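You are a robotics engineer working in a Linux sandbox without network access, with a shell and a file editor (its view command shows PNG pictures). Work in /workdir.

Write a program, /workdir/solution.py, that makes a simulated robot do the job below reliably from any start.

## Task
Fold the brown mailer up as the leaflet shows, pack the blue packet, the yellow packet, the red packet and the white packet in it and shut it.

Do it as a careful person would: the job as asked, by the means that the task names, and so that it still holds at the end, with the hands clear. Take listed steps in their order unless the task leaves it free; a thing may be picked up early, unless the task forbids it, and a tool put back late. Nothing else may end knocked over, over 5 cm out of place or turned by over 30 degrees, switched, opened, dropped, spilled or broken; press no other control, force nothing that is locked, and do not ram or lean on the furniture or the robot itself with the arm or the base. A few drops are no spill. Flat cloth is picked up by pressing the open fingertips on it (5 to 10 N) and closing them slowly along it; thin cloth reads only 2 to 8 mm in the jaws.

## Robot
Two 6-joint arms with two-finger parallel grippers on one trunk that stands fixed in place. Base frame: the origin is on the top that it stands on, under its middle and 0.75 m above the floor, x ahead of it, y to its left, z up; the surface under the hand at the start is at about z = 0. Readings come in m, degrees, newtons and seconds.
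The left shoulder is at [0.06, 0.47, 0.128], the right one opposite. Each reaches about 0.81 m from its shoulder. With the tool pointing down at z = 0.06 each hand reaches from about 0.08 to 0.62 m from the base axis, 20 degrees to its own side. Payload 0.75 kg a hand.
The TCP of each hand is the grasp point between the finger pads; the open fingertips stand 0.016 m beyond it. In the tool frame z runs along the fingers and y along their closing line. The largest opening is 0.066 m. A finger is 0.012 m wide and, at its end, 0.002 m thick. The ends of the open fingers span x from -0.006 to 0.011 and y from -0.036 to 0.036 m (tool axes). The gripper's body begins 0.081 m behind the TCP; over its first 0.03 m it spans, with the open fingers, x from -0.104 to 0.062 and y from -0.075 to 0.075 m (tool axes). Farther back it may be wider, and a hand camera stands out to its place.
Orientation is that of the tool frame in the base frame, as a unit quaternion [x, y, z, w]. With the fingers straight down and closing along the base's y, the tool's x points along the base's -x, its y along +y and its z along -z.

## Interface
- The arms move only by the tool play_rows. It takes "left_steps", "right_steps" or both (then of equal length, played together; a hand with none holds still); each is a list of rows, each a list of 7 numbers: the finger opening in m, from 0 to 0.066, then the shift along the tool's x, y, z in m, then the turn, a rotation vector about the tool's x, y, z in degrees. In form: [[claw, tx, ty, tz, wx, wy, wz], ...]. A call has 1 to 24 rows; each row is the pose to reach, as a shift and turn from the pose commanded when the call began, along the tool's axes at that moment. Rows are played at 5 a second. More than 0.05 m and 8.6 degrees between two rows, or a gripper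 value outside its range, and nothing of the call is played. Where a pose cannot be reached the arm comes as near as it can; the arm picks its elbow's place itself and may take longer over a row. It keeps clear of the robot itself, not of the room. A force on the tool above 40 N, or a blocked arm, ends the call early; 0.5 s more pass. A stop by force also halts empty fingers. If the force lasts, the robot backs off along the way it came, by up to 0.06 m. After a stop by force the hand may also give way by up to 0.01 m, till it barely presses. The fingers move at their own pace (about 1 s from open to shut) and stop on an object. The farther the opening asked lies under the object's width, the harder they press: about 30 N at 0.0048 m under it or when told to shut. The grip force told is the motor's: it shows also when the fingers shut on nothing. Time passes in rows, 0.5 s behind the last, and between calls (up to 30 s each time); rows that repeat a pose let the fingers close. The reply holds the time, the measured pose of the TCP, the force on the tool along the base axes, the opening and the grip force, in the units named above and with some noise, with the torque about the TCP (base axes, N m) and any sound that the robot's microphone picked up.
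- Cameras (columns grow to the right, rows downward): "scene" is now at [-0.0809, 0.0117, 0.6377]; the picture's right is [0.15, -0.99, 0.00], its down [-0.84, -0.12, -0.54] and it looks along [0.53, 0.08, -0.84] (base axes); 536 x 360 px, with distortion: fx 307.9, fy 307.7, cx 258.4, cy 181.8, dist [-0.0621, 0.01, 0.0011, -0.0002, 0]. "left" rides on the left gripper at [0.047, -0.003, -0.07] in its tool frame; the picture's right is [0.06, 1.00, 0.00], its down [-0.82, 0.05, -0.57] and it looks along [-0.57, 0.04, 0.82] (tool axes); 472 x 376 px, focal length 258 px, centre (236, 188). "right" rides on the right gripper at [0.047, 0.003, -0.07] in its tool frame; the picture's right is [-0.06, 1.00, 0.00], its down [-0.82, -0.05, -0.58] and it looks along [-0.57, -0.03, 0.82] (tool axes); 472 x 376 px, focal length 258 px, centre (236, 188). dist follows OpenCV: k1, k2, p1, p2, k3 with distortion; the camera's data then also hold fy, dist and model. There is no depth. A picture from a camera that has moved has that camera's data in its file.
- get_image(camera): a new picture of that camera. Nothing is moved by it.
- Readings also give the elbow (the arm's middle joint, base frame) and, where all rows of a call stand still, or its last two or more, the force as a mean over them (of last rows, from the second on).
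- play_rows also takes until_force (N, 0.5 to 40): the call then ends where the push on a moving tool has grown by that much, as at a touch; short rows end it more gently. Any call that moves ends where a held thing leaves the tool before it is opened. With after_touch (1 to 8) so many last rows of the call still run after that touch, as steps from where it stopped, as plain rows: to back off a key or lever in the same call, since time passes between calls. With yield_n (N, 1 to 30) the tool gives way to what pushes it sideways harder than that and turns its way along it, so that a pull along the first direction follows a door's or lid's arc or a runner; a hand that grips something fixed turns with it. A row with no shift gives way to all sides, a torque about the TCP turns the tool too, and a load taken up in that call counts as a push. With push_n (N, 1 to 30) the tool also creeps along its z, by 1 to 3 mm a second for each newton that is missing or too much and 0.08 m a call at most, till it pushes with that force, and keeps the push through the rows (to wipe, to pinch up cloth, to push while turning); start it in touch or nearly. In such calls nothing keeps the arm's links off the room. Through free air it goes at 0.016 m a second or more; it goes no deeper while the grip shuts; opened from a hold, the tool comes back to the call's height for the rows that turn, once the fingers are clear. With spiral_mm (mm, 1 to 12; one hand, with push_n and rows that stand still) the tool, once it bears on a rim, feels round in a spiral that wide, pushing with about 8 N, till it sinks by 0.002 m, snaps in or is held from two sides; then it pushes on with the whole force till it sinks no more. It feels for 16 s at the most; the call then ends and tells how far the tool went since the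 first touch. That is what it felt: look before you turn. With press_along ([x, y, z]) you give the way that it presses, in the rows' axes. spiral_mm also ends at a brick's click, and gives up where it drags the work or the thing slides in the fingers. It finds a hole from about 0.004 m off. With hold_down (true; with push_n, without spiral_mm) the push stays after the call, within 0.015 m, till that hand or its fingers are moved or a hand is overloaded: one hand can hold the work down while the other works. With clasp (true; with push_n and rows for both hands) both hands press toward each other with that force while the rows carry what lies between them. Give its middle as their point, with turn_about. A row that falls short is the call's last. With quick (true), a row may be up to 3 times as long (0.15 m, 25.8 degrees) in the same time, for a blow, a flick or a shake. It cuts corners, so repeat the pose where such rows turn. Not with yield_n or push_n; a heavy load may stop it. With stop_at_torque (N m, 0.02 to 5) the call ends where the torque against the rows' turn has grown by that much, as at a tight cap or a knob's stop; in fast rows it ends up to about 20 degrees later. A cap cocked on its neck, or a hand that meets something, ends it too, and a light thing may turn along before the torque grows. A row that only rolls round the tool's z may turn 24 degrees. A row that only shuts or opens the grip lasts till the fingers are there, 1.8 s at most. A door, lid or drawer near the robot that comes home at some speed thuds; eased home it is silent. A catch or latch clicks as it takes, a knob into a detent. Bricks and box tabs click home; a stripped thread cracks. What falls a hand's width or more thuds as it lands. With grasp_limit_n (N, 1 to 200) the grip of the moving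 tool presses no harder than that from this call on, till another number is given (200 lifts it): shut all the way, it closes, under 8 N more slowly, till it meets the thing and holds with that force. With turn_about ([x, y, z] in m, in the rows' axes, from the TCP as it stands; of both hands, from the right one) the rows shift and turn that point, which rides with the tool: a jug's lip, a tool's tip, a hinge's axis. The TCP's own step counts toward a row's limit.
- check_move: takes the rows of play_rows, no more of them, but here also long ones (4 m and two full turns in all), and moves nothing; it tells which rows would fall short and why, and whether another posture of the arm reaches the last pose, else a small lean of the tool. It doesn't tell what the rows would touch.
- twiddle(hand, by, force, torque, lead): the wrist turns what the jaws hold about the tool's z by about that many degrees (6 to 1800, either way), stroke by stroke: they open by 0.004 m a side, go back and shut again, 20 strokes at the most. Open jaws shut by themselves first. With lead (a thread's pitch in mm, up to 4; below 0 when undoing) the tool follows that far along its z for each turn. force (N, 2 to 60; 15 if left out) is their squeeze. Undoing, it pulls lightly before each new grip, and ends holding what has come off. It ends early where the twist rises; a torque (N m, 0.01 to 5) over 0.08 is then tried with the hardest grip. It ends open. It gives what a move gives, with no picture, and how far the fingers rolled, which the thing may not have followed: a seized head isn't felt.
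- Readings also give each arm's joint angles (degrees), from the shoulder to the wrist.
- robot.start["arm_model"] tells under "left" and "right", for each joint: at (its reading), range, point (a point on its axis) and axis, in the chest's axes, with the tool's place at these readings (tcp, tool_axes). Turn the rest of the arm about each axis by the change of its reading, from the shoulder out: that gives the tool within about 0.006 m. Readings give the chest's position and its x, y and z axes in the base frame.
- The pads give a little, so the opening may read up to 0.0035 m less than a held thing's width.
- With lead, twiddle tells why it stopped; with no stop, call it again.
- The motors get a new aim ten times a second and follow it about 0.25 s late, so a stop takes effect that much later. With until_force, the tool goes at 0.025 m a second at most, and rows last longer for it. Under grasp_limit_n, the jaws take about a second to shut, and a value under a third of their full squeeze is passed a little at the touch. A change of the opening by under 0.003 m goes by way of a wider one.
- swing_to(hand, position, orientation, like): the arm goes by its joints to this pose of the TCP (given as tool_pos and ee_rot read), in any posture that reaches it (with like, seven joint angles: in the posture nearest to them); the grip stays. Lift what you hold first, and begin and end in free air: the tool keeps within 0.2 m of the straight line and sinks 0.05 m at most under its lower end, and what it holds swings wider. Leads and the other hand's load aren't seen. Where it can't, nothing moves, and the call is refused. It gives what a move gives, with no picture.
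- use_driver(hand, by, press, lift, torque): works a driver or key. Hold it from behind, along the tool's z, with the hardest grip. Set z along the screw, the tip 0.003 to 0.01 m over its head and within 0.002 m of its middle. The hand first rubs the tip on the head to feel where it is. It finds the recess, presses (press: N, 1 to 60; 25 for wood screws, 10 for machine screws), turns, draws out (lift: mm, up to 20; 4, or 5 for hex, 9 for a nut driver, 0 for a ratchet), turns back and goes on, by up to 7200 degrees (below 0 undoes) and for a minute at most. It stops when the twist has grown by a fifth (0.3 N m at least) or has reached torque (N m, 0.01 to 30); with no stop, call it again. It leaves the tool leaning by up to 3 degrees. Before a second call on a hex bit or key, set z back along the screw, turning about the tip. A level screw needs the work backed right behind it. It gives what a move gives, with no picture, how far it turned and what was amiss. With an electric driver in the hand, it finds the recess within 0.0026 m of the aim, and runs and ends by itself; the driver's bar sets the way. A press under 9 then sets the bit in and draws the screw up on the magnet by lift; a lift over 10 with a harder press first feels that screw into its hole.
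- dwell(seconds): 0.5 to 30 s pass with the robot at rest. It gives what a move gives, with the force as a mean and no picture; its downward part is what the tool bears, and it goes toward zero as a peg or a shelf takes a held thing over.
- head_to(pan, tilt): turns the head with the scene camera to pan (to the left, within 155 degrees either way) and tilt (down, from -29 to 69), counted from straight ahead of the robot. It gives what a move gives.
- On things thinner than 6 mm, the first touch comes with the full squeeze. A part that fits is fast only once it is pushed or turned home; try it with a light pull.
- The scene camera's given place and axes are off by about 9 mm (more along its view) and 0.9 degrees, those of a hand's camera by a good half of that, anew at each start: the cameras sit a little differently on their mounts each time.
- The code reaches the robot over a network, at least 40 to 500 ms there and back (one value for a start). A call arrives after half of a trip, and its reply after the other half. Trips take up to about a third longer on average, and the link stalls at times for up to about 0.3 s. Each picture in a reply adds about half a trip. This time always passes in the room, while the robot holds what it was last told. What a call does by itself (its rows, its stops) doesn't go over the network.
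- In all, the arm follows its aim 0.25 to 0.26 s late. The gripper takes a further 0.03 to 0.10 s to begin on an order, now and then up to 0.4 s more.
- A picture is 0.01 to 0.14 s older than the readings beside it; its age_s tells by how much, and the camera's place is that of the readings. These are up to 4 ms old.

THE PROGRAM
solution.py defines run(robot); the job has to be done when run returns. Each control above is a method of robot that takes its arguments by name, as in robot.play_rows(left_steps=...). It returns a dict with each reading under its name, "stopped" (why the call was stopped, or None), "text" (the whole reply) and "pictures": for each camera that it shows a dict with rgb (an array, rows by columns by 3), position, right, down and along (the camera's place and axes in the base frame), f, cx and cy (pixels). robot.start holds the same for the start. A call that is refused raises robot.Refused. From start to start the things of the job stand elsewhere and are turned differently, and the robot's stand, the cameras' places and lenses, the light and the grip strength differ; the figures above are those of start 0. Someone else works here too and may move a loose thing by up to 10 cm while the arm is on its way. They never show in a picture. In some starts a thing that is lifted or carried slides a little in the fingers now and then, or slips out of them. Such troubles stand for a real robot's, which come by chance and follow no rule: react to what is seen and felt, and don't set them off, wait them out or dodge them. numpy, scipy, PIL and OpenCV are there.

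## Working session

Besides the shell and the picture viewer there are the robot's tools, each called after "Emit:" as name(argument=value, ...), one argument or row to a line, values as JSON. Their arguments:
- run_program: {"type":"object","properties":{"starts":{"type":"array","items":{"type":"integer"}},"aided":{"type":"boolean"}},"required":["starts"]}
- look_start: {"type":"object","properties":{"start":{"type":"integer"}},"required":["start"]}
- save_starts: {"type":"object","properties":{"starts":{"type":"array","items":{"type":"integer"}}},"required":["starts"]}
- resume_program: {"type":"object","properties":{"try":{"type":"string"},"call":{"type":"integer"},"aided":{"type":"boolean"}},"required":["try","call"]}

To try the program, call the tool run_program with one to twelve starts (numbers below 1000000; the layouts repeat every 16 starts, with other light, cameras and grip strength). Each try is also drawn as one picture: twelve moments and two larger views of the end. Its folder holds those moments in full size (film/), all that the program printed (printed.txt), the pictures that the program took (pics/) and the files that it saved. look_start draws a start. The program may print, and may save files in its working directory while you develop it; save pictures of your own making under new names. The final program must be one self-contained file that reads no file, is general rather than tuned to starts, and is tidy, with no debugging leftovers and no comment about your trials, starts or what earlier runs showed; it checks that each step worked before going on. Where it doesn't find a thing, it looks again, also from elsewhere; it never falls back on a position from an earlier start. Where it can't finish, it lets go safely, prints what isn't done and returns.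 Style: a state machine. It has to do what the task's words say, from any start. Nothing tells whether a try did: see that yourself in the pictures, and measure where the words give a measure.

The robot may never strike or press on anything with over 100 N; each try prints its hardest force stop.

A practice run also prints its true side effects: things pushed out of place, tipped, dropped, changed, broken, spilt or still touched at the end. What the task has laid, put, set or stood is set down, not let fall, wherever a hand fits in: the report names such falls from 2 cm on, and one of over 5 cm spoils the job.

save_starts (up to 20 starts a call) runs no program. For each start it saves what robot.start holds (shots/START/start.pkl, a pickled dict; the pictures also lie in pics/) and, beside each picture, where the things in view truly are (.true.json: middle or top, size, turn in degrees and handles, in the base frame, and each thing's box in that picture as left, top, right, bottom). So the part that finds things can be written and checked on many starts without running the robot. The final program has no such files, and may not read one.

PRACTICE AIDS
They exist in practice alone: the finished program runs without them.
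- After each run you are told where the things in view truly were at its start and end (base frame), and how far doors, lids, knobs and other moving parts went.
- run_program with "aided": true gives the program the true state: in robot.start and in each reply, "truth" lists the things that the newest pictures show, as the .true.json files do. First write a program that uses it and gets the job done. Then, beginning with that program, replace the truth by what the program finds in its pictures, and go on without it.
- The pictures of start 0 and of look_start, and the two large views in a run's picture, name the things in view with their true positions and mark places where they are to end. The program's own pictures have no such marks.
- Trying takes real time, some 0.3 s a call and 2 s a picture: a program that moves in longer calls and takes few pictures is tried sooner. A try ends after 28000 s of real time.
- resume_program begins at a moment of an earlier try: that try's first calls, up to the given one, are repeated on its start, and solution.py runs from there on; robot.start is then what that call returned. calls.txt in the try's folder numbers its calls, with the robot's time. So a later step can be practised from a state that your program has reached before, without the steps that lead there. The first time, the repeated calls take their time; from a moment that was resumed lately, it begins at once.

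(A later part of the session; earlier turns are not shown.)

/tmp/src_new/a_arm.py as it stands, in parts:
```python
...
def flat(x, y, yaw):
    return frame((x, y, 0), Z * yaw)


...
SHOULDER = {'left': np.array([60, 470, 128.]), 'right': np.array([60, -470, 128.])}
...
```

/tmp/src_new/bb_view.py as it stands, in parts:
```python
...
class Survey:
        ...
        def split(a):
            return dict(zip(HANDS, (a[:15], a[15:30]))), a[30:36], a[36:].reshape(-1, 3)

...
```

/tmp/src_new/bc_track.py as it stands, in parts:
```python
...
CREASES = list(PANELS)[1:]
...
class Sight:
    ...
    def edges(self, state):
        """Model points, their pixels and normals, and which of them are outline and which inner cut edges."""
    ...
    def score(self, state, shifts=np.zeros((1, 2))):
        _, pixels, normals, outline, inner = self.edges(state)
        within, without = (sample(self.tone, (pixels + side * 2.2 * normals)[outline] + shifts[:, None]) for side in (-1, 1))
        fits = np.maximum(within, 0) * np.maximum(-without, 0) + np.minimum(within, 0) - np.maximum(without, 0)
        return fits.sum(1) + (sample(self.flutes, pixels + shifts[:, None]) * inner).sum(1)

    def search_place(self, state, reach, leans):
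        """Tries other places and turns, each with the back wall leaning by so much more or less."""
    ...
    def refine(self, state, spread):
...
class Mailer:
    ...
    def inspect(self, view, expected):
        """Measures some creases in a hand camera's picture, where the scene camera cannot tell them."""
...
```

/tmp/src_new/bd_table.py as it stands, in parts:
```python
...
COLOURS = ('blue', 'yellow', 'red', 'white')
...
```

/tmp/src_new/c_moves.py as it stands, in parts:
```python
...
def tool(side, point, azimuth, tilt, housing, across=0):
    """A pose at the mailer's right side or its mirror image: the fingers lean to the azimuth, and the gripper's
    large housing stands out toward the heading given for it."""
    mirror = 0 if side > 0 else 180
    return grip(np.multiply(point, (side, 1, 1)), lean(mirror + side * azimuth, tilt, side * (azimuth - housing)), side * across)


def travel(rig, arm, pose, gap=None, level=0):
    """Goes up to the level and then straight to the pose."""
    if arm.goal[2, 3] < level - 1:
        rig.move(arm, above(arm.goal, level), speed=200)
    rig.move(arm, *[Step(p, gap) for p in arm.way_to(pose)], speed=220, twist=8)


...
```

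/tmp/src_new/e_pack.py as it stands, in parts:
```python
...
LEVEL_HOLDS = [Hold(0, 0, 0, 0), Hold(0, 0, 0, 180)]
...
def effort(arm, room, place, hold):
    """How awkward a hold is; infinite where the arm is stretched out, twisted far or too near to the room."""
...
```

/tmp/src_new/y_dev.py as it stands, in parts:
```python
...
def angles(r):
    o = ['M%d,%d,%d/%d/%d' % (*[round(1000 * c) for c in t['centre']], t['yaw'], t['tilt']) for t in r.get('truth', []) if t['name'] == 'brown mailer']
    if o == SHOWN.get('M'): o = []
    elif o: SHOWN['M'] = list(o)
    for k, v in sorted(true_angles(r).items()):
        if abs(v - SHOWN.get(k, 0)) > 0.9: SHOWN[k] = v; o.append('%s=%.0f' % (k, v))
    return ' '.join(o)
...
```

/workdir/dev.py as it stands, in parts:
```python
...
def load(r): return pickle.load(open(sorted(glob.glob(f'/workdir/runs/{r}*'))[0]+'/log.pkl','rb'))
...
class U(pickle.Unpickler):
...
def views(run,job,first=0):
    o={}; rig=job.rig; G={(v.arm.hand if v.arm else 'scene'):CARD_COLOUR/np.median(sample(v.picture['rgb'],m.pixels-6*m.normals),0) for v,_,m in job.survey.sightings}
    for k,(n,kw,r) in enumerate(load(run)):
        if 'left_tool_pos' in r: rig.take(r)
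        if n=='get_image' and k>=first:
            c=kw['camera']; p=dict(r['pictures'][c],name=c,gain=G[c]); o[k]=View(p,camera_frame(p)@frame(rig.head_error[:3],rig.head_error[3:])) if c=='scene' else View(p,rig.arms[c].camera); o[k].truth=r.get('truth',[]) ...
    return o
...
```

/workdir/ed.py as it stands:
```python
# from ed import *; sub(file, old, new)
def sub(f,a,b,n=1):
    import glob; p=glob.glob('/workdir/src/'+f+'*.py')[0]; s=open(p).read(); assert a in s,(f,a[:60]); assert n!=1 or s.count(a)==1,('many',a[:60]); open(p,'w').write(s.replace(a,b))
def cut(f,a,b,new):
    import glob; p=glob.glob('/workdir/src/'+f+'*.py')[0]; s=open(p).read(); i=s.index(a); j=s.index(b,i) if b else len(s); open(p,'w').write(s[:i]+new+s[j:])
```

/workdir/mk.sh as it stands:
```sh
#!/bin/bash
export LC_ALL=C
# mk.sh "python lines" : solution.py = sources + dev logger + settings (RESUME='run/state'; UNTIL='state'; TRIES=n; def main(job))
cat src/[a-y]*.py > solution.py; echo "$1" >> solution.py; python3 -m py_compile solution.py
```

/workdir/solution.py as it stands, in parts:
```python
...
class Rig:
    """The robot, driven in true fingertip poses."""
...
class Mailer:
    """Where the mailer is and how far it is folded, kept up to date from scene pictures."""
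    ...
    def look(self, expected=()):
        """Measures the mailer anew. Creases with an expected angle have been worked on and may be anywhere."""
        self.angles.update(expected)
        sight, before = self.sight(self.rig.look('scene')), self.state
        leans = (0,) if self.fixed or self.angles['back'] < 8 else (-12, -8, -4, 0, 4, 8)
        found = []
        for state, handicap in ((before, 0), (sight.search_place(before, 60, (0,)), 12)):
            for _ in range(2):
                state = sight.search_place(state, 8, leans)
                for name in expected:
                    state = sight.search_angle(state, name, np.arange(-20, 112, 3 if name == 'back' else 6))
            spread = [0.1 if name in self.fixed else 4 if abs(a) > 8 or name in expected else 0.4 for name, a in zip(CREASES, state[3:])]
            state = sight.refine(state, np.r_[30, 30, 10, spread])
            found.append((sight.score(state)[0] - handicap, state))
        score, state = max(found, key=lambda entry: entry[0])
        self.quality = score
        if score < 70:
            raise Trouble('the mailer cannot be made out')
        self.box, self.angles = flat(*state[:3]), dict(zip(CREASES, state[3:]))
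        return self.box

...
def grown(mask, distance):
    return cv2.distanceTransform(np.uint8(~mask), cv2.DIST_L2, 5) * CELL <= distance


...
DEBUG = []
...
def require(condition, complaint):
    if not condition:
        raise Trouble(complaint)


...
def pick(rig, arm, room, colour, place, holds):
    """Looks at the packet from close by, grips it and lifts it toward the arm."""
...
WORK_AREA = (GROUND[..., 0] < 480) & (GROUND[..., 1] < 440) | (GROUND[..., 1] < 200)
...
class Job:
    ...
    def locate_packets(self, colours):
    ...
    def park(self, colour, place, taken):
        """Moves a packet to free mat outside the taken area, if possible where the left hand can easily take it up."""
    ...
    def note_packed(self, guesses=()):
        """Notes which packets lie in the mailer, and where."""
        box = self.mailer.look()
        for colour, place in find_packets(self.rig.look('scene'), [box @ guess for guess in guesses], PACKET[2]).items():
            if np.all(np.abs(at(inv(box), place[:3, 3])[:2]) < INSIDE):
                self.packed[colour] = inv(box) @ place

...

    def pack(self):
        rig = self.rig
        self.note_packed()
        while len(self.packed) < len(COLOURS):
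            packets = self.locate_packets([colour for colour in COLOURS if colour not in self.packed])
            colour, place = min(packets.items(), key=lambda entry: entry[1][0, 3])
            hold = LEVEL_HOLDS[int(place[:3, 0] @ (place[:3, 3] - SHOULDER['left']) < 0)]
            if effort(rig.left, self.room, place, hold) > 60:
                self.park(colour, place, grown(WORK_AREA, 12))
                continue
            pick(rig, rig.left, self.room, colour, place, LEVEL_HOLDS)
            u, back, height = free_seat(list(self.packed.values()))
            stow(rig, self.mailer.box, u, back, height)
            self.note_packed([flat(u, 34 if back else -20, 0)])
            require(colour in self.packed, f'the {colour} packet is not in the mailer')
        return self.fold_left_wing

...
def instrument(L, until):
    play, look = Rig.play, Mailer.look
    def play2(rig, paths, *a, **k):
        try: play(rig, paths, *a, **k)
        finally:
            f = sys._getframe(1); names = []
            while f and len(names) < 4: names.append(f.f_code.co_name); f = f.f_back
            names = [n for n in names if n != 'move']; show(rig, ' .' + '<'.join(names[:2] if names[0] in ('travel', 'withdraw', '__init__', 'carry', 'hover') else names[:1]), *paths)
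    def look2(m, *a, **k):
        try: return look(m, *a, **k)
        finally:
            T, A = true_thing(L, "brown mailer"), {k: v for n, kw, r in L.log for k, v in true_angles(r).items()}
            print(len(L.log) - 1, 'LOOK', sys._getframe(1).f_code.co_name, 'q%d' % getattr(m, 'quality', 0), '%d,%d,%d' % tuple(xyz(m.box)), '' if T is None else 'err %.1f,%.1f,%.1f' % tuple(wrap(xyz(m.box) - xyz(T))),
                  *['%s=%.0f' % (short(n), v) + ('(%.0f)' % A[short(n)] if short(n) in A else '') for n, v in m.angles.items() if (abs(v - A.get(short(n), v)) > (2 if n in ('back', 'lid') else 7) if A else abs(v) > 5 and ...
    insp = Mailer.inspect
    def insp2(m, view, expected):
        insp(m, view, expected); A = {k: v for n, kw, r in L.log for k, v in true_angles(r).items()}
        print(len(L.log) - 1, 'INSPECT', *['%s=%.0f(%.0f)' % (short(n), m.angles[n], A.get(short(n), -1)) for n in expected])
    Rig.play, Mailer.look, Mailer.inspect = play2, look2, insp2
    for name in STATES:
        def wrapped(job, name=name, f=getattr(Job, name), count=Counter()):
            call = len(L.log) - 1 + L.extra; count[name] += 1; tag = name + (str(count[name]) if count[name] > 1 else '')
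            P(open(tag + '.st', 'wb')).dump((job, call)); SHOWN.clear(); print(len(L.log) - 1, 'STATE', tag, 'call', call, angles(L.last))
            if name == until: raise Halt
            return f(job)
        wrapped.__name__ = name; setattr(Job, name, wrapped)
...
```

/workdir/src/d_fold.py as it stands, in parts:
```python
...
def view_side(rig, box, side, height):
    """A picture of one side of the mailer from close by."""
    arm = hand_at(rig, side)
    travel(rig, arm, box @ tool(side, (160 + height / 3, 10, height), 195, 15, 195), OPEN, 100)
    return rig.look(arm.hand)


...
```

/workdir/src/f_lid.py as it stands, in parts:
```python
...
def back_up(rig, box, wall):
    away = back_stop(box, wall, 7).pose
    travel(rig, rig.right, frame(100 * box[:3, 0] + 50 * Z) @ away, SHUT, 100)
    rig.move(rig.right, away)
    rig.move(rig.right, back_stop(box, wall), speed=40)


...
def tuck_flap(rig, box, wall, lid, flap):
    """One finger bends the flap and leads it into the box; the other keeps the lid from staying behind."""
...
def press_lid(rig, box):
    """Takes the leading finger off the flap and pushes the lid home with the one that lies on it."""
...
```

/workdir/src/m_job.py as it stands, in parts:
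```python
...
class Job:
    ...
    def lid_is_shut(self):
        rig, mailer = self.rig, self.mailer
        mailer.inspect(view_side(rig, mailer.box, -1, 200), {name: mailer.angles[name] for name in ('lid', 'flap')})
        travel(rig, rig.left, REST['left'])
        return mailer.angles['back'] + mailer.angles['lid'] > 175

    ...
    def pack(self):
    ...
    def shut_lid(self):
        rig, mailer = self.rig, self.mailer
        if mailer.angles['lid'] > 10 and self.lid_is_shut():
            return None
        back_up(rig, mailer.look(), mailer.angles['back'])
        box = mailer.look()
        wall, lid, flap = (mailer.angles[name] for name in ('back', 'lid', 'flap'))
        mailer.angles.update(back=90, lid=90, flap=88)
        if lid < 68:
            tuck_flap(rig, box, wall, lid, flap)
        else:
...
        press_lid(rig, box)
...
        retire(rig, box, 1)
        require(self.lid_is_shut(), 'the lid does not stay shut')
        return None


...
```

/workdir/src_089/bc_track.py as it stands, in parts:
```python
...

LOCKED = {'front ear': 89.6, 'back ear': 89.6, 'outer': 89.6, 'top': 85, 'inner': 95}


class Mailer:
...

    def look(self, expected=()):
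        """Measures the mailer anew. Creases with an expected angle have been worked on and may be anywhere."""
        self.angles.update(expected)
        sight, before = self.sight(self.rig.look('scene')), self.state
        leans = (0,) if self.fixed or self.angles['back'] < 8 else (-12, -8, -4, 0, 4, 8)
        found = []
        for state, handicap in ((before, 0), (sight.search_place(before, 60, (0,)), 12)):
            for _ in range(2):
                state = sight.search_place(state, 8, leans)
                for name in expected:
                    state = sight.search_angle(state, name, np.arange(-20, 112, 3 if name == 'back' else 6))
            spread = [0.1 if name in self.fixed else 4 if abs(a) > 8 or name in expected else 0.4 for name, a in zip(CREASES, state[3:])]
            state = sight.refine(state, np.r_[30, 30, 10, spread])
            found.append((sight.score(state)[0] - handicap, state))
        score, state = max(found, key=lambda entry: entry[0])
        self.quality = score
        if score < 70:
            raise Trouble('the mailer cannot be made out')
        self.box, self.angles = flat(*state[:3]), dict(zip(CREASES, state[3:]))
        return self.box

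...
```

View /workdir/v/m.png

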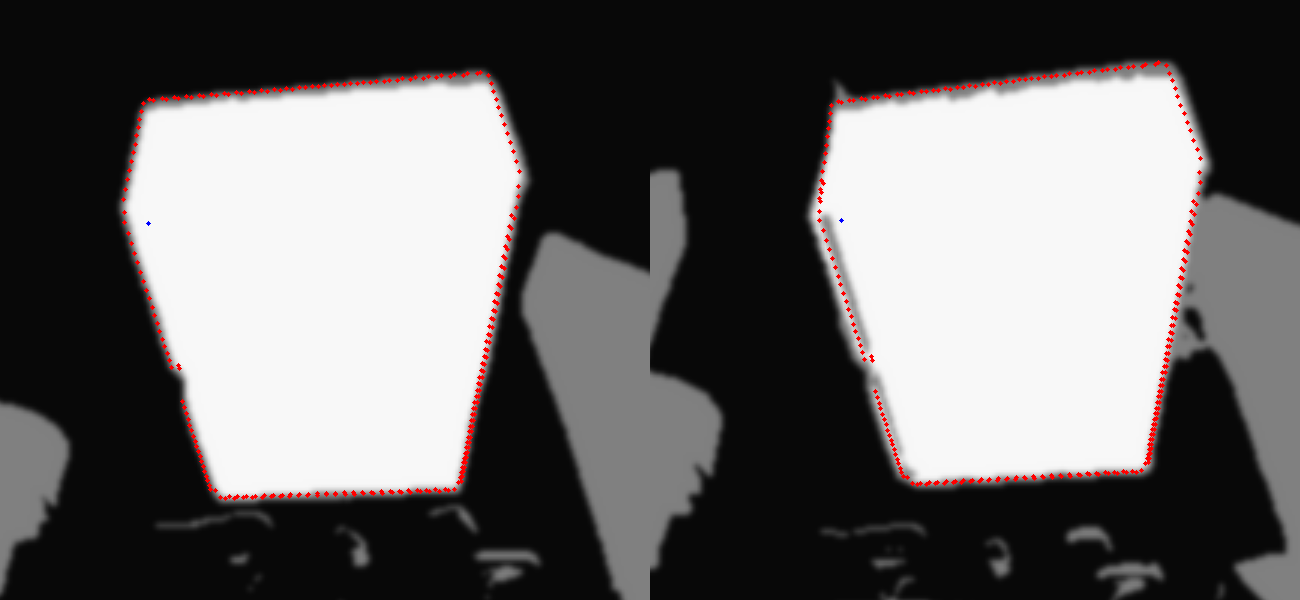

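```bash
cd /workdir; python3 - <<'E'
from ed import *
sub('bc_track','''    def look(self, expected=()):''','''    def inspect_lid(self, view):
        """Tells from the outline in a picture from the side whether the lid is shut, ajar, or has sprung open."""
        def fit(angles):
            state = np.r_[self.state[:3], [angles.get(name, 90) for name in CREASES]]
            for reach in (16, 8):
                state = sight.search_place(state, reach, (0,))
            state = sight.refine(state, np.r_[10, 10, 4, [0.1] * len(CREASES)])
            return sight.score(state)[0] / sight.edges(state)[3].sum()

        sight = self.sight(view)
        self.angles.update(max((dict(lid=lid, flap=flap) for lid, flap in LID_STATES), key=fit))

    def look(self, expected=()):''')
sub('bc_track',"'inner': 95}\n","'inner': 95}\nLID_STATES = (90, 90), (80, 95), (70, 100), (62, 46), (54, 46), (44, 55), (32, 58), (20, 58), (8, 58)\n")
sub('m_job',"mailer.inspect(view_side(rig, mailer.box, -1, 200), {name: mailer.angles[name] for name in ('lid', 'flap')})","mailer.inspect_lid(view_side(rig, mailer.box, -1, 200))")
sub('m_job',"return mailer.angles['back'] + mailer.angles['lid'] > 175","return mailer.angles['lid'] > 85")
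E
cat > li.py <<'E'
from dev import *
import re,time,builtins
def max(*a,**k):
    if 'key' in k and k['key'].__name__=='fit':
        c=list(a[0]); s=[k['key'](x) for x in c]; print(np.round(np.array(s)*100).astype(int),end=' '); return c[np.argmax(s)]
    return builtins.max(*a,**k)
for d in sorted(glob.glob('runs/089_*')+glob.glob('runs/090_*')):
    run=d[5:]; st=None
    for l in open(d+'/out.txt'):
        if 'STATE' in l: st=l.split()[2]
        if 'LOOK' in l: box=flat(*map(float,l.split()[4].split(',')))
        if 'INSPECT l=' in l:
            k=int(l.split()[0]); job=state(run+'/'+st); V=views(run,job,k); m=job.mailer; m.box=box; t=time.time(); m.inspect_lid(V[k]); print(run,l.split()[2],m.angles['lid'],'%.1fs'%(time.time()-t))
E
python3 li.py
```

```text
089_start14 l=87(91) 90 3.9s
089_start15 l=87(91) 90 3.7s
089_start17 l=87(91) 90 4.3s
089_start19 l=86(91) 90 3.3s
089_start20 l=49(57) 54 3.9s
089_start20 l=49(57) 54 3.9s
089_start20 l=51(55) 54 4.0s
089_start20 l=51(55) 54 3.6s
089_start20 l=52(54) 54 4.0s
089_start22 l=86(91) 90 4.7s
089_start23 l=87(91) 90 3.4s
089_start24 l=87(91) 90 3.5s
089_start25 l=87(91) 90 3.6s
089_start26 l=87(91) 90 3.0s
089_start29 l=86(91) 90 3.0s
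089_start43 l=87(91) 90 3.8s
090_start20 l=49(57) 54 3.9s
090_start20 l=82(91) 90 4.1s
090_start20 l=83(91) 90 4.0s
090_start20 l=82(91) 90 3.7s
```

```bash
cd /workdir; sed -i 's/^for d in sorted/import dev; dev.max=max\nfor d in sorted/' li.py; python3 li.py | cut -c1-90; python3 - <<'E'
from ed import *
cut('m_job',"        back_up(rig, mailer.look(), mailer.angles['back'])","        press_lid(rig, box)",'''        tucked = mailer.angles['lid'] > 66
        back_up(rig, mailer.look(), mailer.angles['back'])
        box = mailer.look()
        wall, lid, flap = (mailer.angles[name] for name in ('back', 'lid', 'flap'))
        mailer.angles.update(back=90, lid=90, flap=88)
        if tucked:
            travel(rig, rig.left, box @ tool(-1, (0, -50, 160), 180, 20, 180), 44)
        else:
            tuck_flap(rig, box, wall, lid, flap)
''')
E
tail -28 src/m_job.py; cat src/bb_view.py
```

```text
[ 34  26   0 -11 -11  -8  -3  -2 -19] 089_start14 l=87(91) 90 4.6s
[ 30  15   4 -13 -12 -10  -2  -8 -36] 089_start15 l=87(91) 90 4.3s
[ 22   2  -9 -22 -23 -20  -9 -13 -39] 089_start17 l=87(91) 90 4.1s
[ 24   8  -1 -20 -19 -16  -7 -10 -29] 089_start19 l=86(91) 90 3.8s
[-10 -21 -24 -16  23  -9 -27 -50 -48] 089_start20 l=49(57) 54 4.4s
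[ -1 -11 -14  -9  21   2 -18 -44 -46] 089_start20 l=49(57) 54 3.5s
[ -6 -14 -18 -21  40  -3 -19 -49 -50] 089_start20 l=51(55) 54 3.1s
[ -1 -12 -12  -5  42   1 -16 -46 -50] 089_start20 l=51(55) 54 4.2s
[ -5 -14 -14 -19  43  -4 -17 -48 -42] 089_start20 l=52(54) 54 3.8s
[ 25  16   6 -15 -17 -14 -10  -8 -34] 089_start22 l=86(91) 90 3.2s
[ 29   5  -2 -16 -16 -12  -5 -10 -37] 089_start23 l=87(91) 90 4.4s
[ 25   4  -1 -19 -18 -15  -5 -10 -36] 089_start24 l=87(91) 90 3.7s
[ 26  10   0 -21 -28 -25  -5  -6 -34] 089_start25 l=87(91) 90 4.3s
[ 31  20   8 -14 -15 -11  -6  -2 -30] 089_start26 l=87(91) 90 3.6s
[ 39  29  11  -5  -5  -3   1   3 -28] 089_start29 l=86(91) 90 4.2s
[ 30  15   0 -16 -14 -11  -3  -5 -34] 089_start43 l=87(91) 90 4.6s
[ -8 -20 -20 -15  21  -8 -27 -48 -50] 090_start20 l=49(57) 54 3.6s
[ 57  36   7   3   7  11  21  16 -21] 090_start20 l=82(91) 90 3.0s
[ 57  36  10   3   6  10  21  16 -21] 090_start20 l=83(91) 90 3.9s
[ 57  21  -4   5   7  13  21  18 -10] 090_start20 l=82(91) 90 4.0s
        return self.fold_right_wing

    def fold_right_wing(self):
        self.fold_wing(1)
        return self.shut_lid

    def shut_lid(self):
        rig, mailer = self.rig, self.mailer
        if mailer.angles['lid'] > 10 and self.lid_is_shut():
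            return None
        tucked = mailer.angles['lid'] > 66
        back_up(rig, mailer.look(), mailer.angles['back'])
        box = mailer.look()
        wall, lid, flap = (mailer.angles[name] for name in ('back', 'lid', 'flap'))
        mailer.angles.update(back=90, lid=90, flap=88)
        if tucked:
            travel(rig, rig.left, box @ tool(-1, (0, -50, 160), 180, 20, 180), 44)
        else:
            tuck_flap(rig, box, wall, lid, flap)
        press_lid(rig, box)
        rig.move(rig.right, frame(box[:3, :3] @ (100, 12, 50)) @ rig.right.goal)
        retire(rig, box, 1)
        require(self.lid_is_shut(), 'the lid does not stay shut')
        return None


def run(robot):
    Job(robot).run()


# ---------------------------------------------------------------- pictures

def sample(image, pixels):
    p = np.float32(pixels).reshape(len(pixels), -1, 2)
    if not len(p):
        return np.zeros(pixels.shape[:-1] + image.shape[2:])
    values = cv2.remap(np.float32(image), p[..., 0], p[..., 1], cv2.INTER_LINEAR)
    return values.reshape(pixels.shape[:-1] + image.shape[2:])


class View:
    """A picture, the frame of its camera, and which of its pixels show card and which the mat."""

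    def __init__(self, picture, camera, arm=None):
        self.picture, self.camera, self.arm = picture, camera, arm
        self.q = arm.q.copy() if arm else None
        self.rgb = np.float32(picture['rgb'] * picture['gain'])
        r, g, b = cv2.GaussianBlur(self.rgb, (0, 0), 1.0).transpose(2, 0, 1)
        self.card = np.float32((r > g) & (g > 1.1 * b) & (r > 50) & (r < 1.6 * g) & (b > 0.35 * r) & (r > 1.3 * b))
        self.mat = np.float32((g > 1.3 * r + 3) & (g > 0.85 * b))
        self.pale = np.float32((b > 95) & (r < 1.25 * b))

    def project(self, points, camera=None):
        p = self.picture
        local = at(inv(self.camera if camera is None else camera), points)
        x, y = (np.clip(local[..., k] / np.maximum(local[..., 2], 1), -3, 3) for k in (0, 1))
        if 'dist' in p:
            k1, k2, p1, p2, k3 = p['dist']
            r = x * x + y * y
            x, y = x * k + 2 * p1 * x * y + p2 * (r + 2 * x * x), y * k + p1 * (r + 2 * y * y) + 2 * p2 * x * y
        return np.stack([x * p['f'] + p['cx'] - .5, y * p.get('fy', p['f']) + p['cy'] - .5], -1)

    def inside(self, pixels, margin=2):
        return np.all((pixels >= margin) & (pixels <= np.array(self.rgb.shape[1::-1]) - 1 - margin), axis=-1)

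    def normals(self, points, tangents, outward):
        """Pixels of points on edges, and the edges' outward normals in the picture."""
        pixels = self.project(points)
        n = unit((self.project(points + .1 * tangents) - pixels)[:, ::-1] * [1, -1])
        return pixels, n * np.sign(np.sum((self.project(points + .1 * outward) - pixels) * n, 1))[:, None]


# Points of a model, the pixels at which their edges were found, and those edges' normals.
Match = namedtuple('Match', 'points pixels normals')


def misfit(view, match, camera):
    return np.sum((view.project(match.points, camera) - match.pixels) * match.normals, 1)


def along_edges(corners, spacing=5.0, inset=2.5):
    """Points along a chain of corners, and the chain's direction at each."""
    points, tangents = [], []
    corners = np.array(corners, float)
    for a, b in zip(corners, corners[1:]):
        length = np.linalg.norm(b - a)
        if length > 3 * inset:
            for t in np.linspace(inset, length - inset, max(2, int(length / spacing))):
                points.append(a + unit(b - a) * t)
                tangents.append(unit(b - a))
    return np.array(points), np.array(tangents)


# ---------------------------------------------------------------- the flat blank
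# Its frame: origin under the middle of the floor, x to the right wall, y to the lid.

RIGHT_OUTLINE = (
    [(0, -118.3), (7.8, -121.5), (11, -129.3), (104, -129.3)],
    [(106, -127.7), (143, -125.7), (167.5, -113.5), (167.5, -73)],
    [(173, -64.2), (239, -61.3), (239, -48), (242, -46), (242, -24.5), (239, -22.5), (239, 22.5),
     (242, 24.5), (242, 46), (239, 48), (239, 61.3), (173, 64.2)],
    [(167.5, 73), (167.5, 114), (143, 126.3), (110, 128.5)],
    [(104, 135.7), (114, 140), (124, 147), (132, 156), (140, 167), (152, 188), (152, 235), (98.5, 252)],
    [(93, 261), (93, 298), (87.7, 310.7), (75, 316), (0, 316)])


def blank_edges():
    chains = [[(x, y, 0) for x, y in c] for c in RIGHT_OUTLINE] + [[(-x, y, 0) for x, y in c[::-1]] for c in RIGHT_OUTLINE]
    points, tangents = (np.vstack(part) for part in zip(*map(along_edges, chains)))
    return points, tangents, np.cross(tangents, Z)


EDGE_POINTS, EDGE_TANGENTS, EDGE_OUTWARD = blank_edges()


def outline_score(view, places, band, camera=None, shifts=np.zeros((1, 2))):
    """For each place or pixel shift: how much of the outline has card within it and mat without."""
    card = cv2.GaussianBlur(view.card - view.mat, (0, 0), 2)
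    inner, outer = (sample(card, view.project(np.array([at(P, (EDGE_POINTS + side * band * EDGE_OUTWARD)[::2]) for P in places]), camera)
                           + shifts[:, None]) for side in (-1, 1))
    return np.mean(np.maximum(inner, 0) * np.maximum(-outer, 0) + np.minimum(inner, 0) - np.maximum(outer, 0), 1)


def find_blank(view):
    """Rough frame of the flat blank in a scene picture, or None."""
    cell, half = 8.0, 44
    xs, ys = np.arange(-400, 860, cell), np.arange(-600, 1000, cell)
    ground = np.stack(np.meshgrid(xs, ys, [CARD], indexing='ij'), -1)[:, :, 0]
    plan = sample(view.card - view.mat, view.project(ground))
    right = np.vstack(RIGHT_OUTLINE)
    polygon = np.vstack([right, right[::-1] * [-1, 1]])
    best = (0, None)
    for yaw in range(0, 360, 3):
        shape = np.zeros((2 * half + 1,) * 2, np.float32)
        cv2.fillPoly(shape, [np.int32((polygon @ rot(Z, yaw)[:2, :2].T / cell + half)[:, ::-1] * 16)], 1, shift=4)
        scores = cv2.matchTemplate(plan, 2 * shape - cv2.dilate(shape, np.ones((7, 7))), cv2.TM_CCORR) / shape.sum()
        i, j = np.unravel_index(scores.argmax(), scores.shape)
        if scores[i, j] > best[0]:
            best = scores[i, j], flat(xs[i + half], ys[j + half], yaw)
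    return best[1] if best[0] > 0.6 else None


def match_outline(view, place, search=0):
    """Finds the flat blank's outline in a picture, up to search pixels from where it is expected."""
    local = View(view.picture, inv(place) @ view.camera)
    if search:
        shifts = np.array(list(itertools.product(np.arange(-search, search + 1, 4.0), repeat=2)))
        rolled = [local.camera @ rot(Z, roll) for roll in (-6, -3, 0, 3, 6)]
        scores = np.array([outline_score(local, [np.eye(4)], 7, camera, shifts) for camera in rolled])
        k, j = np.unravel_index(scores.argmax(), scores.shape)
        seen = EDGE_POINTS[local.inside(local.project(EDGE_POINTS, rolled[k]) + shifts[j])]
        wanted = local.project(seen, rolled[k]) + shifts[j]
        fit = least_squares(lambda a: np.r_[(local.project(seen, rolled[k] @ frame(a[:3], a[3:])) - wanted).ravel(), a[:3]], np.zeros(6))
        local.camera = rolled[k] @ frame(fit.x[:3], fit.x[3:])
    red = cv2.GaussianBlur(view.rgb[..., 0], (0, 0), 0.7)
    for reach in (20, 12, 6, 4, 3):
        facing = np.sum((local.camera[:3, 3] - EDGE_POINTS) * EDGE_OUTWARD, 1) > 0
        points = EDGE_POINTS + np.outer(np.where(facing, CARD / 2, CARD), Z)
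        pixels, normals = local.normals(points, EDGE_TANGENTS, EDGE_OUTWARD)
        n = normals[:, None]
        line = pixels[:, None] + np.arange(-reach, reach + .1, .25)[:, None] * n
        drop = (sample(red, line - n) - sample(red, line + n)) * view.inside(line)
        drop *= (sample(view.card, line - 4 * n) > .5) * (sample(view.mat, line + 5 * n) > .5)
        found = drop.max(1) > 12
        if found.sum() < 40:
            return None
        match = Match(points[found], line[np.arange(len(line)), drop.argmax(1)][found], normals[found])
        fit = least_squares(lambda a: np.r_[misfit(view, match, local.camera @ frame(a[:3], a[3:])), a * reach * .04],
                            np.zeros(6), loss='cauchy', f_scale=reach / 6)
        local.camera = local.camera @ frame(fit.x[:3], fit.x[3:])
    good = np.abs(misfit(view, match, local.camera)) < 1.5
    return Match(*(part[good] for part in match)) if good.mean() > 0.75 else None


# ---------------------------------------------------------------- calibration

FINGER_OUTLINE = [(13, 41.5, -20), (8.4, 34, 0), (8.4, 33, 0), (-1.8, 33, 0), (-8.5, 34.2, -30)]
ARM_SPREAD = np.r_[1.5, 1, 1, 3, 3, 3, 1.5, 1.5, 1.5, 4, 4, 8, .5, .5, .5]
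HEAD_SPREAD = np.r_[5, 5, 15, .8, .8, .8]
CARD_COLOUR = np.array([134, 112, 83])


def match_fingers(views, mount, width):
    """Finds the open fingers' ends, which stand still through all pictures of a hand camera."""
    view = View(views[0].picture, mount)
    light = np.mean([np.log(v.rgb.max(2) + np.ptp(v.rgb, axis=2) + 10) for v in views], 0)
    points, tangents = along_edges(FINGER_OUTLINE + Y * (width - OPEN) / 2, 1.2, 1.5)
    points, tangents = (np.vstack([part, part * [1, -1, 1]]) for part in (points, tangents))
    middle = np.outer(np.sign(points[:, 1]), [0, 35, 0]) - 5 * Z
    pixels, normals = view.normals(points, tangents, unit(points - middle))
    shifts = np.array(list(itertools.product(np.arange(-14, 14.1, .7), np.arange(-14, 14.1, .7), np.arange(-15, 15.1, 2.5))))
    soft = cv2.GaussianBlur(light, (0, 0), 1.5)
    tried = view.project(points - shifts[:, None] @ mount[:3, :3].T)
    rise = np.clip(sample(soft, tried + 3 * normals) - sample(soft, tried - 3 * normals), -.6, .6)
    n = normals[:, None]
    line = tried[rise.sum(1).argmax()][:, None] + np.arange(-5, 5.1, .25)[:, None] * n
    sharp = cv2.GaussianBlur(np.exp(light), (0, 0), 0.8)
    rise = sample(sharp, line + n) - sample(sharp, line - n)
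    return Match(points, line[np.arange(len(line)), rise.argmax(1)], normals)


class Survey:
    """Fits the arms' joint offsets, the cameras' mounts and colour balance and the blank's places to all pictures of it."""

    def __init__(self, rig):
        self.rig, self.places, self.sightings, self.fingers = rig, [], [], {}

    @property
    def place(self):
        return flat(*self.places[-1])

    def new_place(self, place):
        self.places.append(np.array([*place[:2, 3], heading(place[:3, 0])]))

    def add(self, view, search=0):
        match = match_outline(view, self.place, search)
        if match:
            self.sightings.append((view, len(self.places) - 1, match))
            card = np.median(sample(view.picture['rgb'], match.pixels - 6 * match.normals), 0)
            self.rig.gains[view.picture['name']] = CARD_COLOUR / card
        return match is not None

    def count(self, arm):
        return sum(view.arm is arm for view, _, _ in self.sightings)

    def solve(self):
        rig = self.rig

        def split(a):
            return dict(zip(HANDS, (a[:15], a[15:30]))), a[30:36], a[36:].reshape(-1, 3)

        def errors(a):
            arms, head, places = split(a)
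            mounts = {h: rig.arms[h].mount @ frame(v[9:12], v[12:]) for h, v in arms.items()}
            parts = [misfit(view, match, mounts[h]) for h, (view, match) in self.fingers.items()]
            for view, k, match in self.sightings:
                if view.arm:
                    h = view.arm.hand
                    camera = frame(arms[h][6:9]) @ forward(h, view.q + arms[h][:6]) @ mounts[h]
                else:
                    camera = camera_frame(view.picture) @ frame(head[:3], head[3:])
                parts.append(misfit(view, match, inv(flat(*places[k])) @ camera))
            e = np.concatenate(parts)
            return np.r_[e / (1 + e * e / 4) ** .25 / 3, arms['left'] / ARM_SPREAD, arms['right'] / ARM_SPREAD, head / HEAD_SPREAD]

        start = np.concatenate([np.r_[arm.offsets, arm.shift, arm.mount_error] for arm in rig.arms.values()] + [rig.head_error] + self.places)
        fit = least_squares(errors, start, method='lm', max_nfev=15 * len(start))
        arms, rig.head_error, places = split(fit.x)
        self.places = list(places)
        for h, values in arms.items():
            rig.arms[h].calibrate(values)
        return 3 * np.median(np.abs(fit.fun))
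```

```bash
cd /workdir; cat src/bd_table.py src/e_pack.py
```

```text
# ---------------------------------------------------------------- the table

COLOURS = ('blue', 'yellow', 'red', 'white')
PACKET, LABEL = np.array([65, 42, 16.]), np.array([59, 36, 16.])
CELL = 3.0
GROUND = np.stack(np.meshgrid(np.arange(-30, 720, CELL), np.arange(-390, 720, CELL), [0.], indexing='ij'), -1)[:, :, 0]


def plan_of(view, image, height=0):
    """The image as it would look from straight above if all in it lay at that height."""
    points = GROUND + Z * height
    ahead = unit(points - view.camera[:3, 3]) @ view.camera[:3, 2] > 0.6
    return sample(image, view.project(points)) * ahead


def cell_of(point):
    return tuple(np.clip(np.int32(np.round((point[:2] - GROUND[0, 0, :2]) / CELL)), 0, np.array(GROUND.shape[:2]) - 1))


def rectangle(size):
    return np.array([(1, -1, 2), (1, 1, 2), (-1, 1, 2), (-1, -1, 2), (1, -1, 2)]) * size / 2


def grown(mask, distance):
    return cv2.distanceTransform(np.uint8(~mask), cv2.DIST_L2, 5) * CELL <= distance


def bare_mat(view):
    """Where nothing lies on the mat, not even a thing of its own hue."""
    green = cv2.GaussianBlur(view.rgb[..., 1], (0, 0), 0.7)
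    usual = cv2.GaussianBlur(green * view.mat, (0, 0), 20) / (cv2.GaussianBlur(view.mat, (0, 0), 20) + 1e-6)
    return plan_of(view, view.mat * (green < 1.35 * usual)) > 0.6


def packet_colour(view, place):
    """The colour of the rim and the sides, judged against the white of the label."""
    def colours(*sizes):
        return sample(view.rgb, view.project(at(place, np.vstack([along_edges(rectangle(size), 2)[0] for size in sizes])))) + 8

    r, g, b = (colours(PACKET - (2, 2, 0), PACKET - (0, 0, 7)) / np.percentile(colours(LABEL - (14, 14, 0)), 75, axis=0)).T
    tints = {'blue': b - np.maximum(r, g), 'red': r - 1.2 * g, 'yellow': g - np.abs(r - g) - 1.1 * b}
    strengths = {'white': 0.05, **{colour: np.percentile(tint, 75) for colour, tint in tints.items()}}
    return max(strengths, key=strengths.get)


def fit_packet(view, place, colour, shade=0):
    """Fits the edges of the label, or of all of the white packet. Returns the place and how well it fits, up to 1."""
    points, tangents = along_edges(rectangle(PACKET if colour == 'white' else LABEL), 3, 4)
    outward = np.cross(tangents, Z)
    if colour == 'white':
        points[np.sum((at(inv(place), view.camera[:3, 3]) - points) * outward, 1) > 0, 2] = shade
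    light = np.log(cv2.morphologyEx(cv2.GaussianBlur(view.rgb.min(2), (0, 0), 0.6), cv2.MORPH_CLOSE, np.ones((3, 3))) + 30)
    scale = view.picture['f'] / np.linalg.norm(view.camera[:3, 3] - place[:3, 3])
    for reach in np.array([8, 4, 3]) * scale + 1:
        pixels, normals = view.normals(at(place, points), tangents @ place[:3, :3].T, outward @ place[:3, :3].T)
        n = normals[:, None]
        line = pixels[:, None] + np.linspace(-reach, reach, 41)[:, None] * n
        drop = sample(light, line - max(scale, .7) * n) - sample(light, line + max(scale, .7) * n)
        found = drop.max(1) > 0.13
        if found.mean() < 0.5:
            return place, 0
        match = Match(points[found], line[np.arange(len(line)), drop.argmax(1)][found], normals[found])
        fit = least_squares(lambda a: np.r_[misfit(view, match, inv(place @ flat(*a[:3])) @ view.camera) + a[3], a / (30, 30, 30, 2)],
                            np.zeros(4), loss='cauchy', f_scale=reach / 4)
        place = place @ flat(*fit.x[:3])
    oversize = max(abs(fit.x[3] - 0.5) - 0.6 - scale, 0) / scale
    return place, np.sum(np.abs(fit.fun[:-4]) < 1.2 * scale + .3) / len(points) - oversize / 5


def find_packets(view, guesses=(), shade=0):
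    """The places of the packets in view, by colour. Guesses are further places to try; their sides are dark up to shade."""
    rgb = cv2.GaussianBlur(view.rgb, (0, 0), 0.7)
    white = np.float32((rgb.min(2) > 75) & (rgb.min(2) > 0.66 * rgb.max(2)))
    plan = cv2.morphologyEx(plan_of(view, white, PACKET[2]), cv2.MORPH_CLOSE, np.ones((5, 5)))
    around, yaws, scores = GROUND[:41, :41] - GROUND[20, 20], np.arange(0, 180, 10), []
    for yaw in yaws:
        beyond = (np.abs(at(rot(Z, -yaw), around)) - LABEL / 2)[..., :2].max(2)
        label, ring = beyond < -1, (beyond > 4) & (beyond < 16)
        scores.append(cv2.filter2D(plan, -1, np.float32(label / label.sum() - ring / ring.sum())))
    scores, candidates, found = np.array(scores), list(guesses), []
    while scores.max() > 0.4 and len(candidates) < 18:
        k, i, j = np.unravel_index(scores.argmax(), scores.shape)
        candidates.append(flat(*GROUND[i, j, :2], yaws[k]))
        scores[:, np.linalg.norm(GROUND - GROUND[i, j], axis=2) < 38] = 0
    for place in candidates:
        colour = packet_colour(view, fit_packet(view, place, None)[0])
        starts = (0, 0, 0), (0, 0, -20), (0, 0, 20), (0, 0, 90), (-11, 0, 0), (11, 0, 0), (0, -9, 0), (0, 9, 0)
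        place, share = max((fit_packet(view, place @ flat(*start), colour, shade) for start in starts), key=lambda fit: fit[1])
        found.append((share, colour, place))
    DEBUG[:] = found
    return {colour: place for share, colour, place in sorted(found, key=lambda entry: entry[0]) if share > (0.77 if colour == 'white' else 0.7)}
DEBUG = []

LEAFLET = np.array([420, 193, 265.])


class Room:
    """What the hands must keep off: the wall behind the table, the leaflet's stand and the robot's own pole."""

    def __init__(self, view):
        mat = plan_of(view, view.mat)
        self.wall = np.percentile(np.max(GROUND[..., 0] * (mat > .5), 0), 85) + 8
        tone = cv2.GaussianBlur(np.where(view.mat, -1, view.pale), (0, 0), 1.5)
        points, tangents = along_edges(np.array([(-.5, -.25, .5), (-.5, -.5, 0), (.2, -.5, 0)]) * LEAFLET, 12)
        outward = np.cross(tangents, unit(np.array([0, -LEAFLET[2], LEAFLET[1] / 2])))
        spots, best = np.array(list(itertools.product(range(400, 650, 5), range(-250, 100, 5), [0])))[:, None], -np.inf
        for yaw in range(-110, -69, 2):
            within, without = (sample(tone, view.project(at(rot(Z, yaw), points + band * outward) + spots)) for band in (-7, 7))
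            scores = np.minimum(within, -without).mean(1)
            if scores.max() > best:
                best, self.leaflet = scores.max(), frame(spots[scores.argmax(), 0], Z * yaw)

    def clearance(self, points):
        u, v, z = np.abs(at(inv(self.leaflet), points)).T
        leaflet = np.maximum(u - LEAFLET[0] / 2, v - LEAFLET[1] / 2 * (1 - z / LEAFLET[2]))
        return min(leaflet.min(), self.wall - points[:, 0].max(), np.hypot(*points[:, :2].T).min() - 42)


# ---------------------------------------------------------------- the packets

CARRY = 38
GRIPPER_PARTS = (((-22, 25), (-75, -38, 38, 75), (-97, -112)), ((-104, -60), (-22, 22), (-100, -145)), ((62,), (-10, 10), (-78, -100)),
                 ((-18, 24), (-58, 58), (-70,)), ((-2, 8), (-35, 35), (0,)))
GRIPPER = np.array([point for part in GRIPPER_PARTS for point in itertools.product(*part)])


# How the hand stands over a packet: turned askew, tilted along it, rolled across it, and which way round.
Hold = namedtuple('Hold', 'skew tilt roll turn')
ALL_HOLDS = [Hold(*way) for way in itertools.product(range(-33, 34, 11), (-28, -14, 0, 14, 28, 41), (-10, 0, 10), (0, 180))]
LEVEL_HOLDS = [Hold(0, 0, 0, 0), Hold(0, 0, 0, 180)]


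def astride(place, hold):
    height = 6 + hold.tilt / 25 + abs(hold.roll) / 8
    return place @ frame(Z * height, Z * (hold.turn + hold.skew)) @ rot(X, hold.roll) @ grip((0, 0, 0), lean(0, hold.tilt))


def lookout(arm, place):
    """The pose from which the hand's camera sees a packet between the fingers."""
    outward = (place[:3, 3] - SHOULDER[arm.hand]) * (1, 1, 0)
    return grip(place[:3, 3] + 90 * Z - max(130, np.linalg.norm(outward) - 460) * unit(outward), lean(heading(outward), 0))


def approach(arm, place, hold):
    """The poses on the way from the lookout to a packet, and those on the way back with it."""
    pose, look = astride(place, hold), lookout(arm, place)
    inward, lifted = frame((look - place)[:3, 3] * (.6, .6, 0)), raised(pose, CARRY)
    upright = raised(look, lifted[2, 3] - look[2, 3])
    return ([inward @ above(backed(pose, 45), 60), backed(pose, 45), pose],
            [lifted] + [blend(inward @ lifted, upright, t) for t in (0, .5, 1)])


def effort(arm, room, place, hold):
    """How awkward a hold is; infinite where the arm is stretched out, twisted far or too near to the room."""
    way_in, way_out = approach(arm, place, hold)
    if not all(arm.reaches(pose) and room.clearance(at(pose, GRIPPER)) > 12 for pose in way_out + way_in):
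        return np.inf
    q = arm.joints_for(way_in[-1])
    return np.abs(hold[:3]) @ (2, 1, 5) + 6 * max(86 - q[2], 0) if q[2] > 66 and abs(q[3] + q[5]) < 125 else np.inf


def easiest(arm, room, place, holds):
    return min((effort(arm, room, place, hold), hold) for hold in holds)


def pick(rig, arm, room, colour, place, holds):
    """Looks at the packet from close by, grips it and lifts it toward the arm."""
    travel(rig, arm, lookout(arm, place), OPEN, 90)
    place = find_packets(rig.look(arm.hand), [place]).get(colour)
    require(place is not None, f'the {colour} packet is no longer where it was seen')
    cost, hold = easiest(arm, room, place, holds)
    require(cost < np.inf, f'there is no room to grip the {colour} packet')
    way_in, way_out = approach(arm, place, hold)
    travel(rig, arm, way_in[0])
    rig.move(arm, *way_in[1:], speed=100)
    trim(rig, arm)
    rig.move(arm, Step(None, 30), WAIT, WAIT)
    require(36 < arm.width < 56, f'the {colour} packet was not gripped')
    arm.load = place @ rot(Z, hold.skew), hold._replace(skew=0)
    carry(rig, arm, *way_out)


def carry(rig, arm, *poses, speed=150):
    rig.move(arm, *poses, speed=speed, twist=8, carrying=True)
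    require(arm.width > 34, 'a packet slipped out of the fingers')


def put(rig, arm, place):
    (_, off, pose), way_out = approach(arm, place, arm.load[1])
    travel(rig, arm, way_out[-1])
    carry(rig, arm, *way_out[::-1], raised(pose, 8))
    rig.move(arm, pose, WAIT, Step(None, 60), WAIT, WAIT, speed=40)
    arm.load = None
    rig.move(arm, off, above(off, 60), lookout(arm, place), speed=200, twist=8)
    travel(rig, arm, REST[arm.hand])


def seat_pose(box, u, v, height=0, roll=0):
    """The left hand with a packet in the mailer; roll leans it away from the lid about the front fingertip."""
    half = PACKET[1] / 2
    return box @ frame((u, v - half, CARD + 6 + height), X * roll) @ tool(-1, (0, half, 0), 180, 0, 180)


def free_seat(places):
    """For packets at these places in the mailer: the next one's column, whether it goes to the back, and its height."""
    def room(u):
        corners = [at(place, rectangle(PACKET)) for place in places]
        return min([c[:, 1].min() for c in corners if c[:, 0].min() < u + 35 and c[:, 0].max() > u - 35], default=WALL_CREASE)

    u = max((39, -39, 48, -48), key=room)
    if room(u) > 7:
        return u, room(u) == WALL_CREASE, 0
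    return np.clip(min(places, key=lambda place: abs(place[1, 3] + 18))[0, 3], -48, 48), False, PACKET[2]


def stow(rig, box, u, back, height):
    """Sets the held packet down in the front half, where the hand clears the lid, and may push it on to the back."""
    arm = rig.left
    way = [(-320, 100, CARRY), (-290, -35, CARRY), (-190, -35, CARRY), (-160, -35, 76), (u, -35, 76), (u, -22, 45)]
    travel(rig, arm, seat_pose(box, *way[0]))
    carry(rig, arm, *[seat_pose(box, *p) for p in way[1:3]])
    carry(rig, arm, *[seat_pose(box, *p) for p in way[3:]], seat_pose(box, u, -18, height + 8))
    rig.move(arm, seat_pose(box, u, -18, height), WAIT, Step(None, 48), WAIT, WAIT, speed=40)
    arm.load = None
    if back:
        rig.move(arm, *[seat_pose(box, u, v, 1, roll) for v, roll in ((-16, 0), (8, 14), (37, 27))], speed=60)
        rig.move(arm, seat_pose(box, u, 30, 20, 27))
    rig.move(arm, seat_pose(box, u, -18, height + 25), *[seat_pose(box, *p) for p in way[:2:-1]], speed=170)
    retire(rig, box, -1)
```

```bash
cd /workdir; for s in 14 15 17 19 20 22 23 24 25 26 29 43; do echo -n "$s: "; awk '/STATE/{st=$3} /\.travel<put/{n[st]++} END{for(k in n) printf "%s=%d ",k,n[k]/2; print ""}' runs/089_start$s/out.txt; done; cat tk.py; cat > pk2.py <<'E'
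from dev import *
for d in sorted(glob.glob('runs/089_*')):
    run=d[5:]; job,call=U(open(d+'/pack.st','rb')).load(); log=load(run); o=[]
    for c in COLOURS:
        for n,kw,r in log[call::-1]:
            t=[t for t in r.get('truth',[]) if t['name']==c+' packet']
            if t: t=t[0]; break
        place=flat(1000*t['centre'][0],1000*t['centre'][1],t['yaw']); hold=LEVEL_HOLDS[int(place[:3, 0] @ (place[:3, 3] - SHOULDER['left']) < 0)]
        o.append('%s %d,%d e%.0f'%(c[0],*place[:2,3],effort(job.rig.left,job.room,place,hold)))
    print(run,' | '.join(o))
E
python3 pk2.py
```

```text
14: clear_work_area=2 pack=1 
15: clear_work_area=1 pack=1 spread_blank2=1 
17: clear_work_area=1 spread_blank=2 pack=1 
19: clear_work_area=1 spread_blank=1 pack=2 
20: spread_blank=4 
22: clear_work_area=3 spread_blank=1 
23: clear_work_area=1 clear_work_area2=3 spread_blank=1 
24: clear_work_area=4 spread_blank=1 
25: clear_work_area=2 spread_blank=2 
26: clear_work_area=4 spread_blank=2 
29: clear_work_area=3 pack2=1 spread_blank=1 
43: clear_work_area=1 spread_blank=2 pack=1 
exec(open('dev.py').read()); import json,time
def fake_play(self, paths, speed=130, twist=6.0, **o):
    for a,p in paths.items():
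        for st in a.subdivide(p,speed/5,twist):
            q0=a.goal_q.copy(); a.aim(st); a.q=a.goal_q.copy(); a.width=42 if st.gap==30 else st.gap
            if not a.reaches(st.pose): msg['lim']=a.q.round().tolist()
            if np.abs(a.q-q0).max()>25: msg['jump']=a.q.round().tolist()
            c=job.room.clearance(at(st.pose,GRIPPER))
            if c<10: msg['clear']=min((round(c),st.pose[:3,3].round().tolist(),a.load is not None),msg.get('clear',(99,)))
            if a.load is not None: last[:]=[a.hand[0],st.pose]
Rig.play=fake_play; last=[]
for i in map(int,__import__('sys').argv[1:] or range(16)):
    s=shot(i); p=s['pictures']['scene']; v=View(p,camera_frame(p)); T=json.load(open(sorted(glob.glob(f'shots/{i}/pics/*scene*.true.json'))[0])); T=T if isinstance(T,list) else T['things']
    job=Job(Fake(s)); job.room=R=Room(v); R.wall=640
    T={t['name'][:-7]:flat(1000*t['centre'][0],1000*t['centre'][1],t['yaw']) for t in T if t['name'].endswith('packet')}
    find_packets=lambda v:T; Rig.look=lambda s,c:v; po=plan_of
    plan_of=lambda *a: np.all([np.linalg.norm(GROUND-P[:3,3],axis=2)>35 for P in T.values()],0)&(np.abs(GROUND[...,:2]-(475,548))>(70,10)).any(2)&(GROUND[...,0]>200)
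    for a in job.rig.arms.values(): a.aim(Step(REST[a.hand],66,0*Z)); a.q=a.goal_q.copy()
    o=[]
    for k in range(9):
        L=[(c,P) for c,P in T.items() if WORK_AREA[cell_of(P[:3,3])]]
        if not L: break
        c,P=max(L,key=lambda e:e[1][1,3]); msg={}; t=time.time()
        try: job.park(c,P,footprint([SPREAD_PLACE],62)|grown(WORK_AREA,12)&(GROUND[...,1]>20))
        except Trouble as e: o.append(str(e)+str([easiest(a,R,P,ALL_HOLDS) for a in job.rig.arms.values()])); break
        T[c]=flat(*last[1][:2,3],heading(last[1][:3,1])+90); o.append(last[0]+(str(msg) if msg else '')+('%ds'%(time.time()-t) if time.time()-t>3 else ''))
    print(i,*o); plan_of=po
089_start14 b 526,361 e13 | y 381,512 e0 | r 449,463 e0 | w 572,233 einf
089_start15 b 507,444 e0 | y 345,463 e0 | r 540,329 einf | w 435,470 e0
089_start17 b 486,331 e0 | y 436,475 e0 | r 581,421 einf | w 345,494 e0
089_start19 b 576,231 einf | y 500,498 e0 | r 555,342 einf | w 414,467 e0
089_start20 b 534,522 e10 | y 338,675 e0 | r 371,592 e0 | w 440,680 e0
089_start22 b 499,289 e12 | y 435,485 e0 | r 348,462 e0 | w 491,417 e0
089_start23 b 493,492 e0 | y 361,527 e0 | r 531,369 e23 | w 406,456 e0
089_start24 b 505,399 e0 | y 360,592 e0 | r 443,468 e0 | w 353,488 e0
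089_start25 b 497,398 e0 | y 381,587 e0 | r 444,466 e0 | w 352,484 e0
089_start26 b 438,473 e0 | y 345,472 e0 | r 536,497 e9 | w 491,403 e0
089_start29 b 568,380 einf | y 534,474 e7 | r 346,479 e0 | w 434,474 e0
089_start43 b 563,280 einf | y 347,459 e0 | r 441,466 e0 | w 498,397 e0
```

```bash
cd /workdir; python3 - <<'E'
from ed import *
cut('m_job',"    def pack(self):","            pick(rig, rig.left",'''    def pack(self):
        rig, moved = self.rig, Counter()
        self.note_packed()
        while len(self.packed) < len(COLOURS):
            colour = min((colour for colour in COLOURS if colour not in self.packed), key=lambda colour: moved[colour] > 1)
            place = self.locate_packets([colour])[colour]
            hold = LEVEL_HOLDS[int(place[:3, 0] @ (place[:3, 3] - SHOULDER['left']) < 0)]
            if effort(rig.left, self.room, place, hold) > 60:
                moved[colour] += 1
                require(moved[colour] < 5, f'the {colour} packet cannot be brought within easy reach')
                self.park(colour, place, grown(WORK_AREA, 12))
                continue
''')
sub('bd_table',"    DEBUG[:] = found\n","")
sub('bd_table',"DEBUG = []\n","\n")
sub('bb_view',"# Its frame: origin under the middle of the floor, x to the right wall, y to the lid.\n","")
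sub('bc_track',"        self.quality = score\n","")
sub('y_dev',"    Rig.play, Mailer.look, Mailer.inspect =","""    lid = Mailer.inspect_lid
    def lid2(m, view): lid(m, view); print(len(L.log) - 1, 'INSPECT lid', m.angles['lid'])
    Mailer.inspect_lid = lid2
    Rig.play, Mailer.look, Mailer.inspect =""")
E
./mk.sh "TRIES=4"; python3 -m pyflakes solution.py 2>&1 | head; rm -rf src_091; cp -r src src_091
```

```text
python3.13: No module named pyflakes
```

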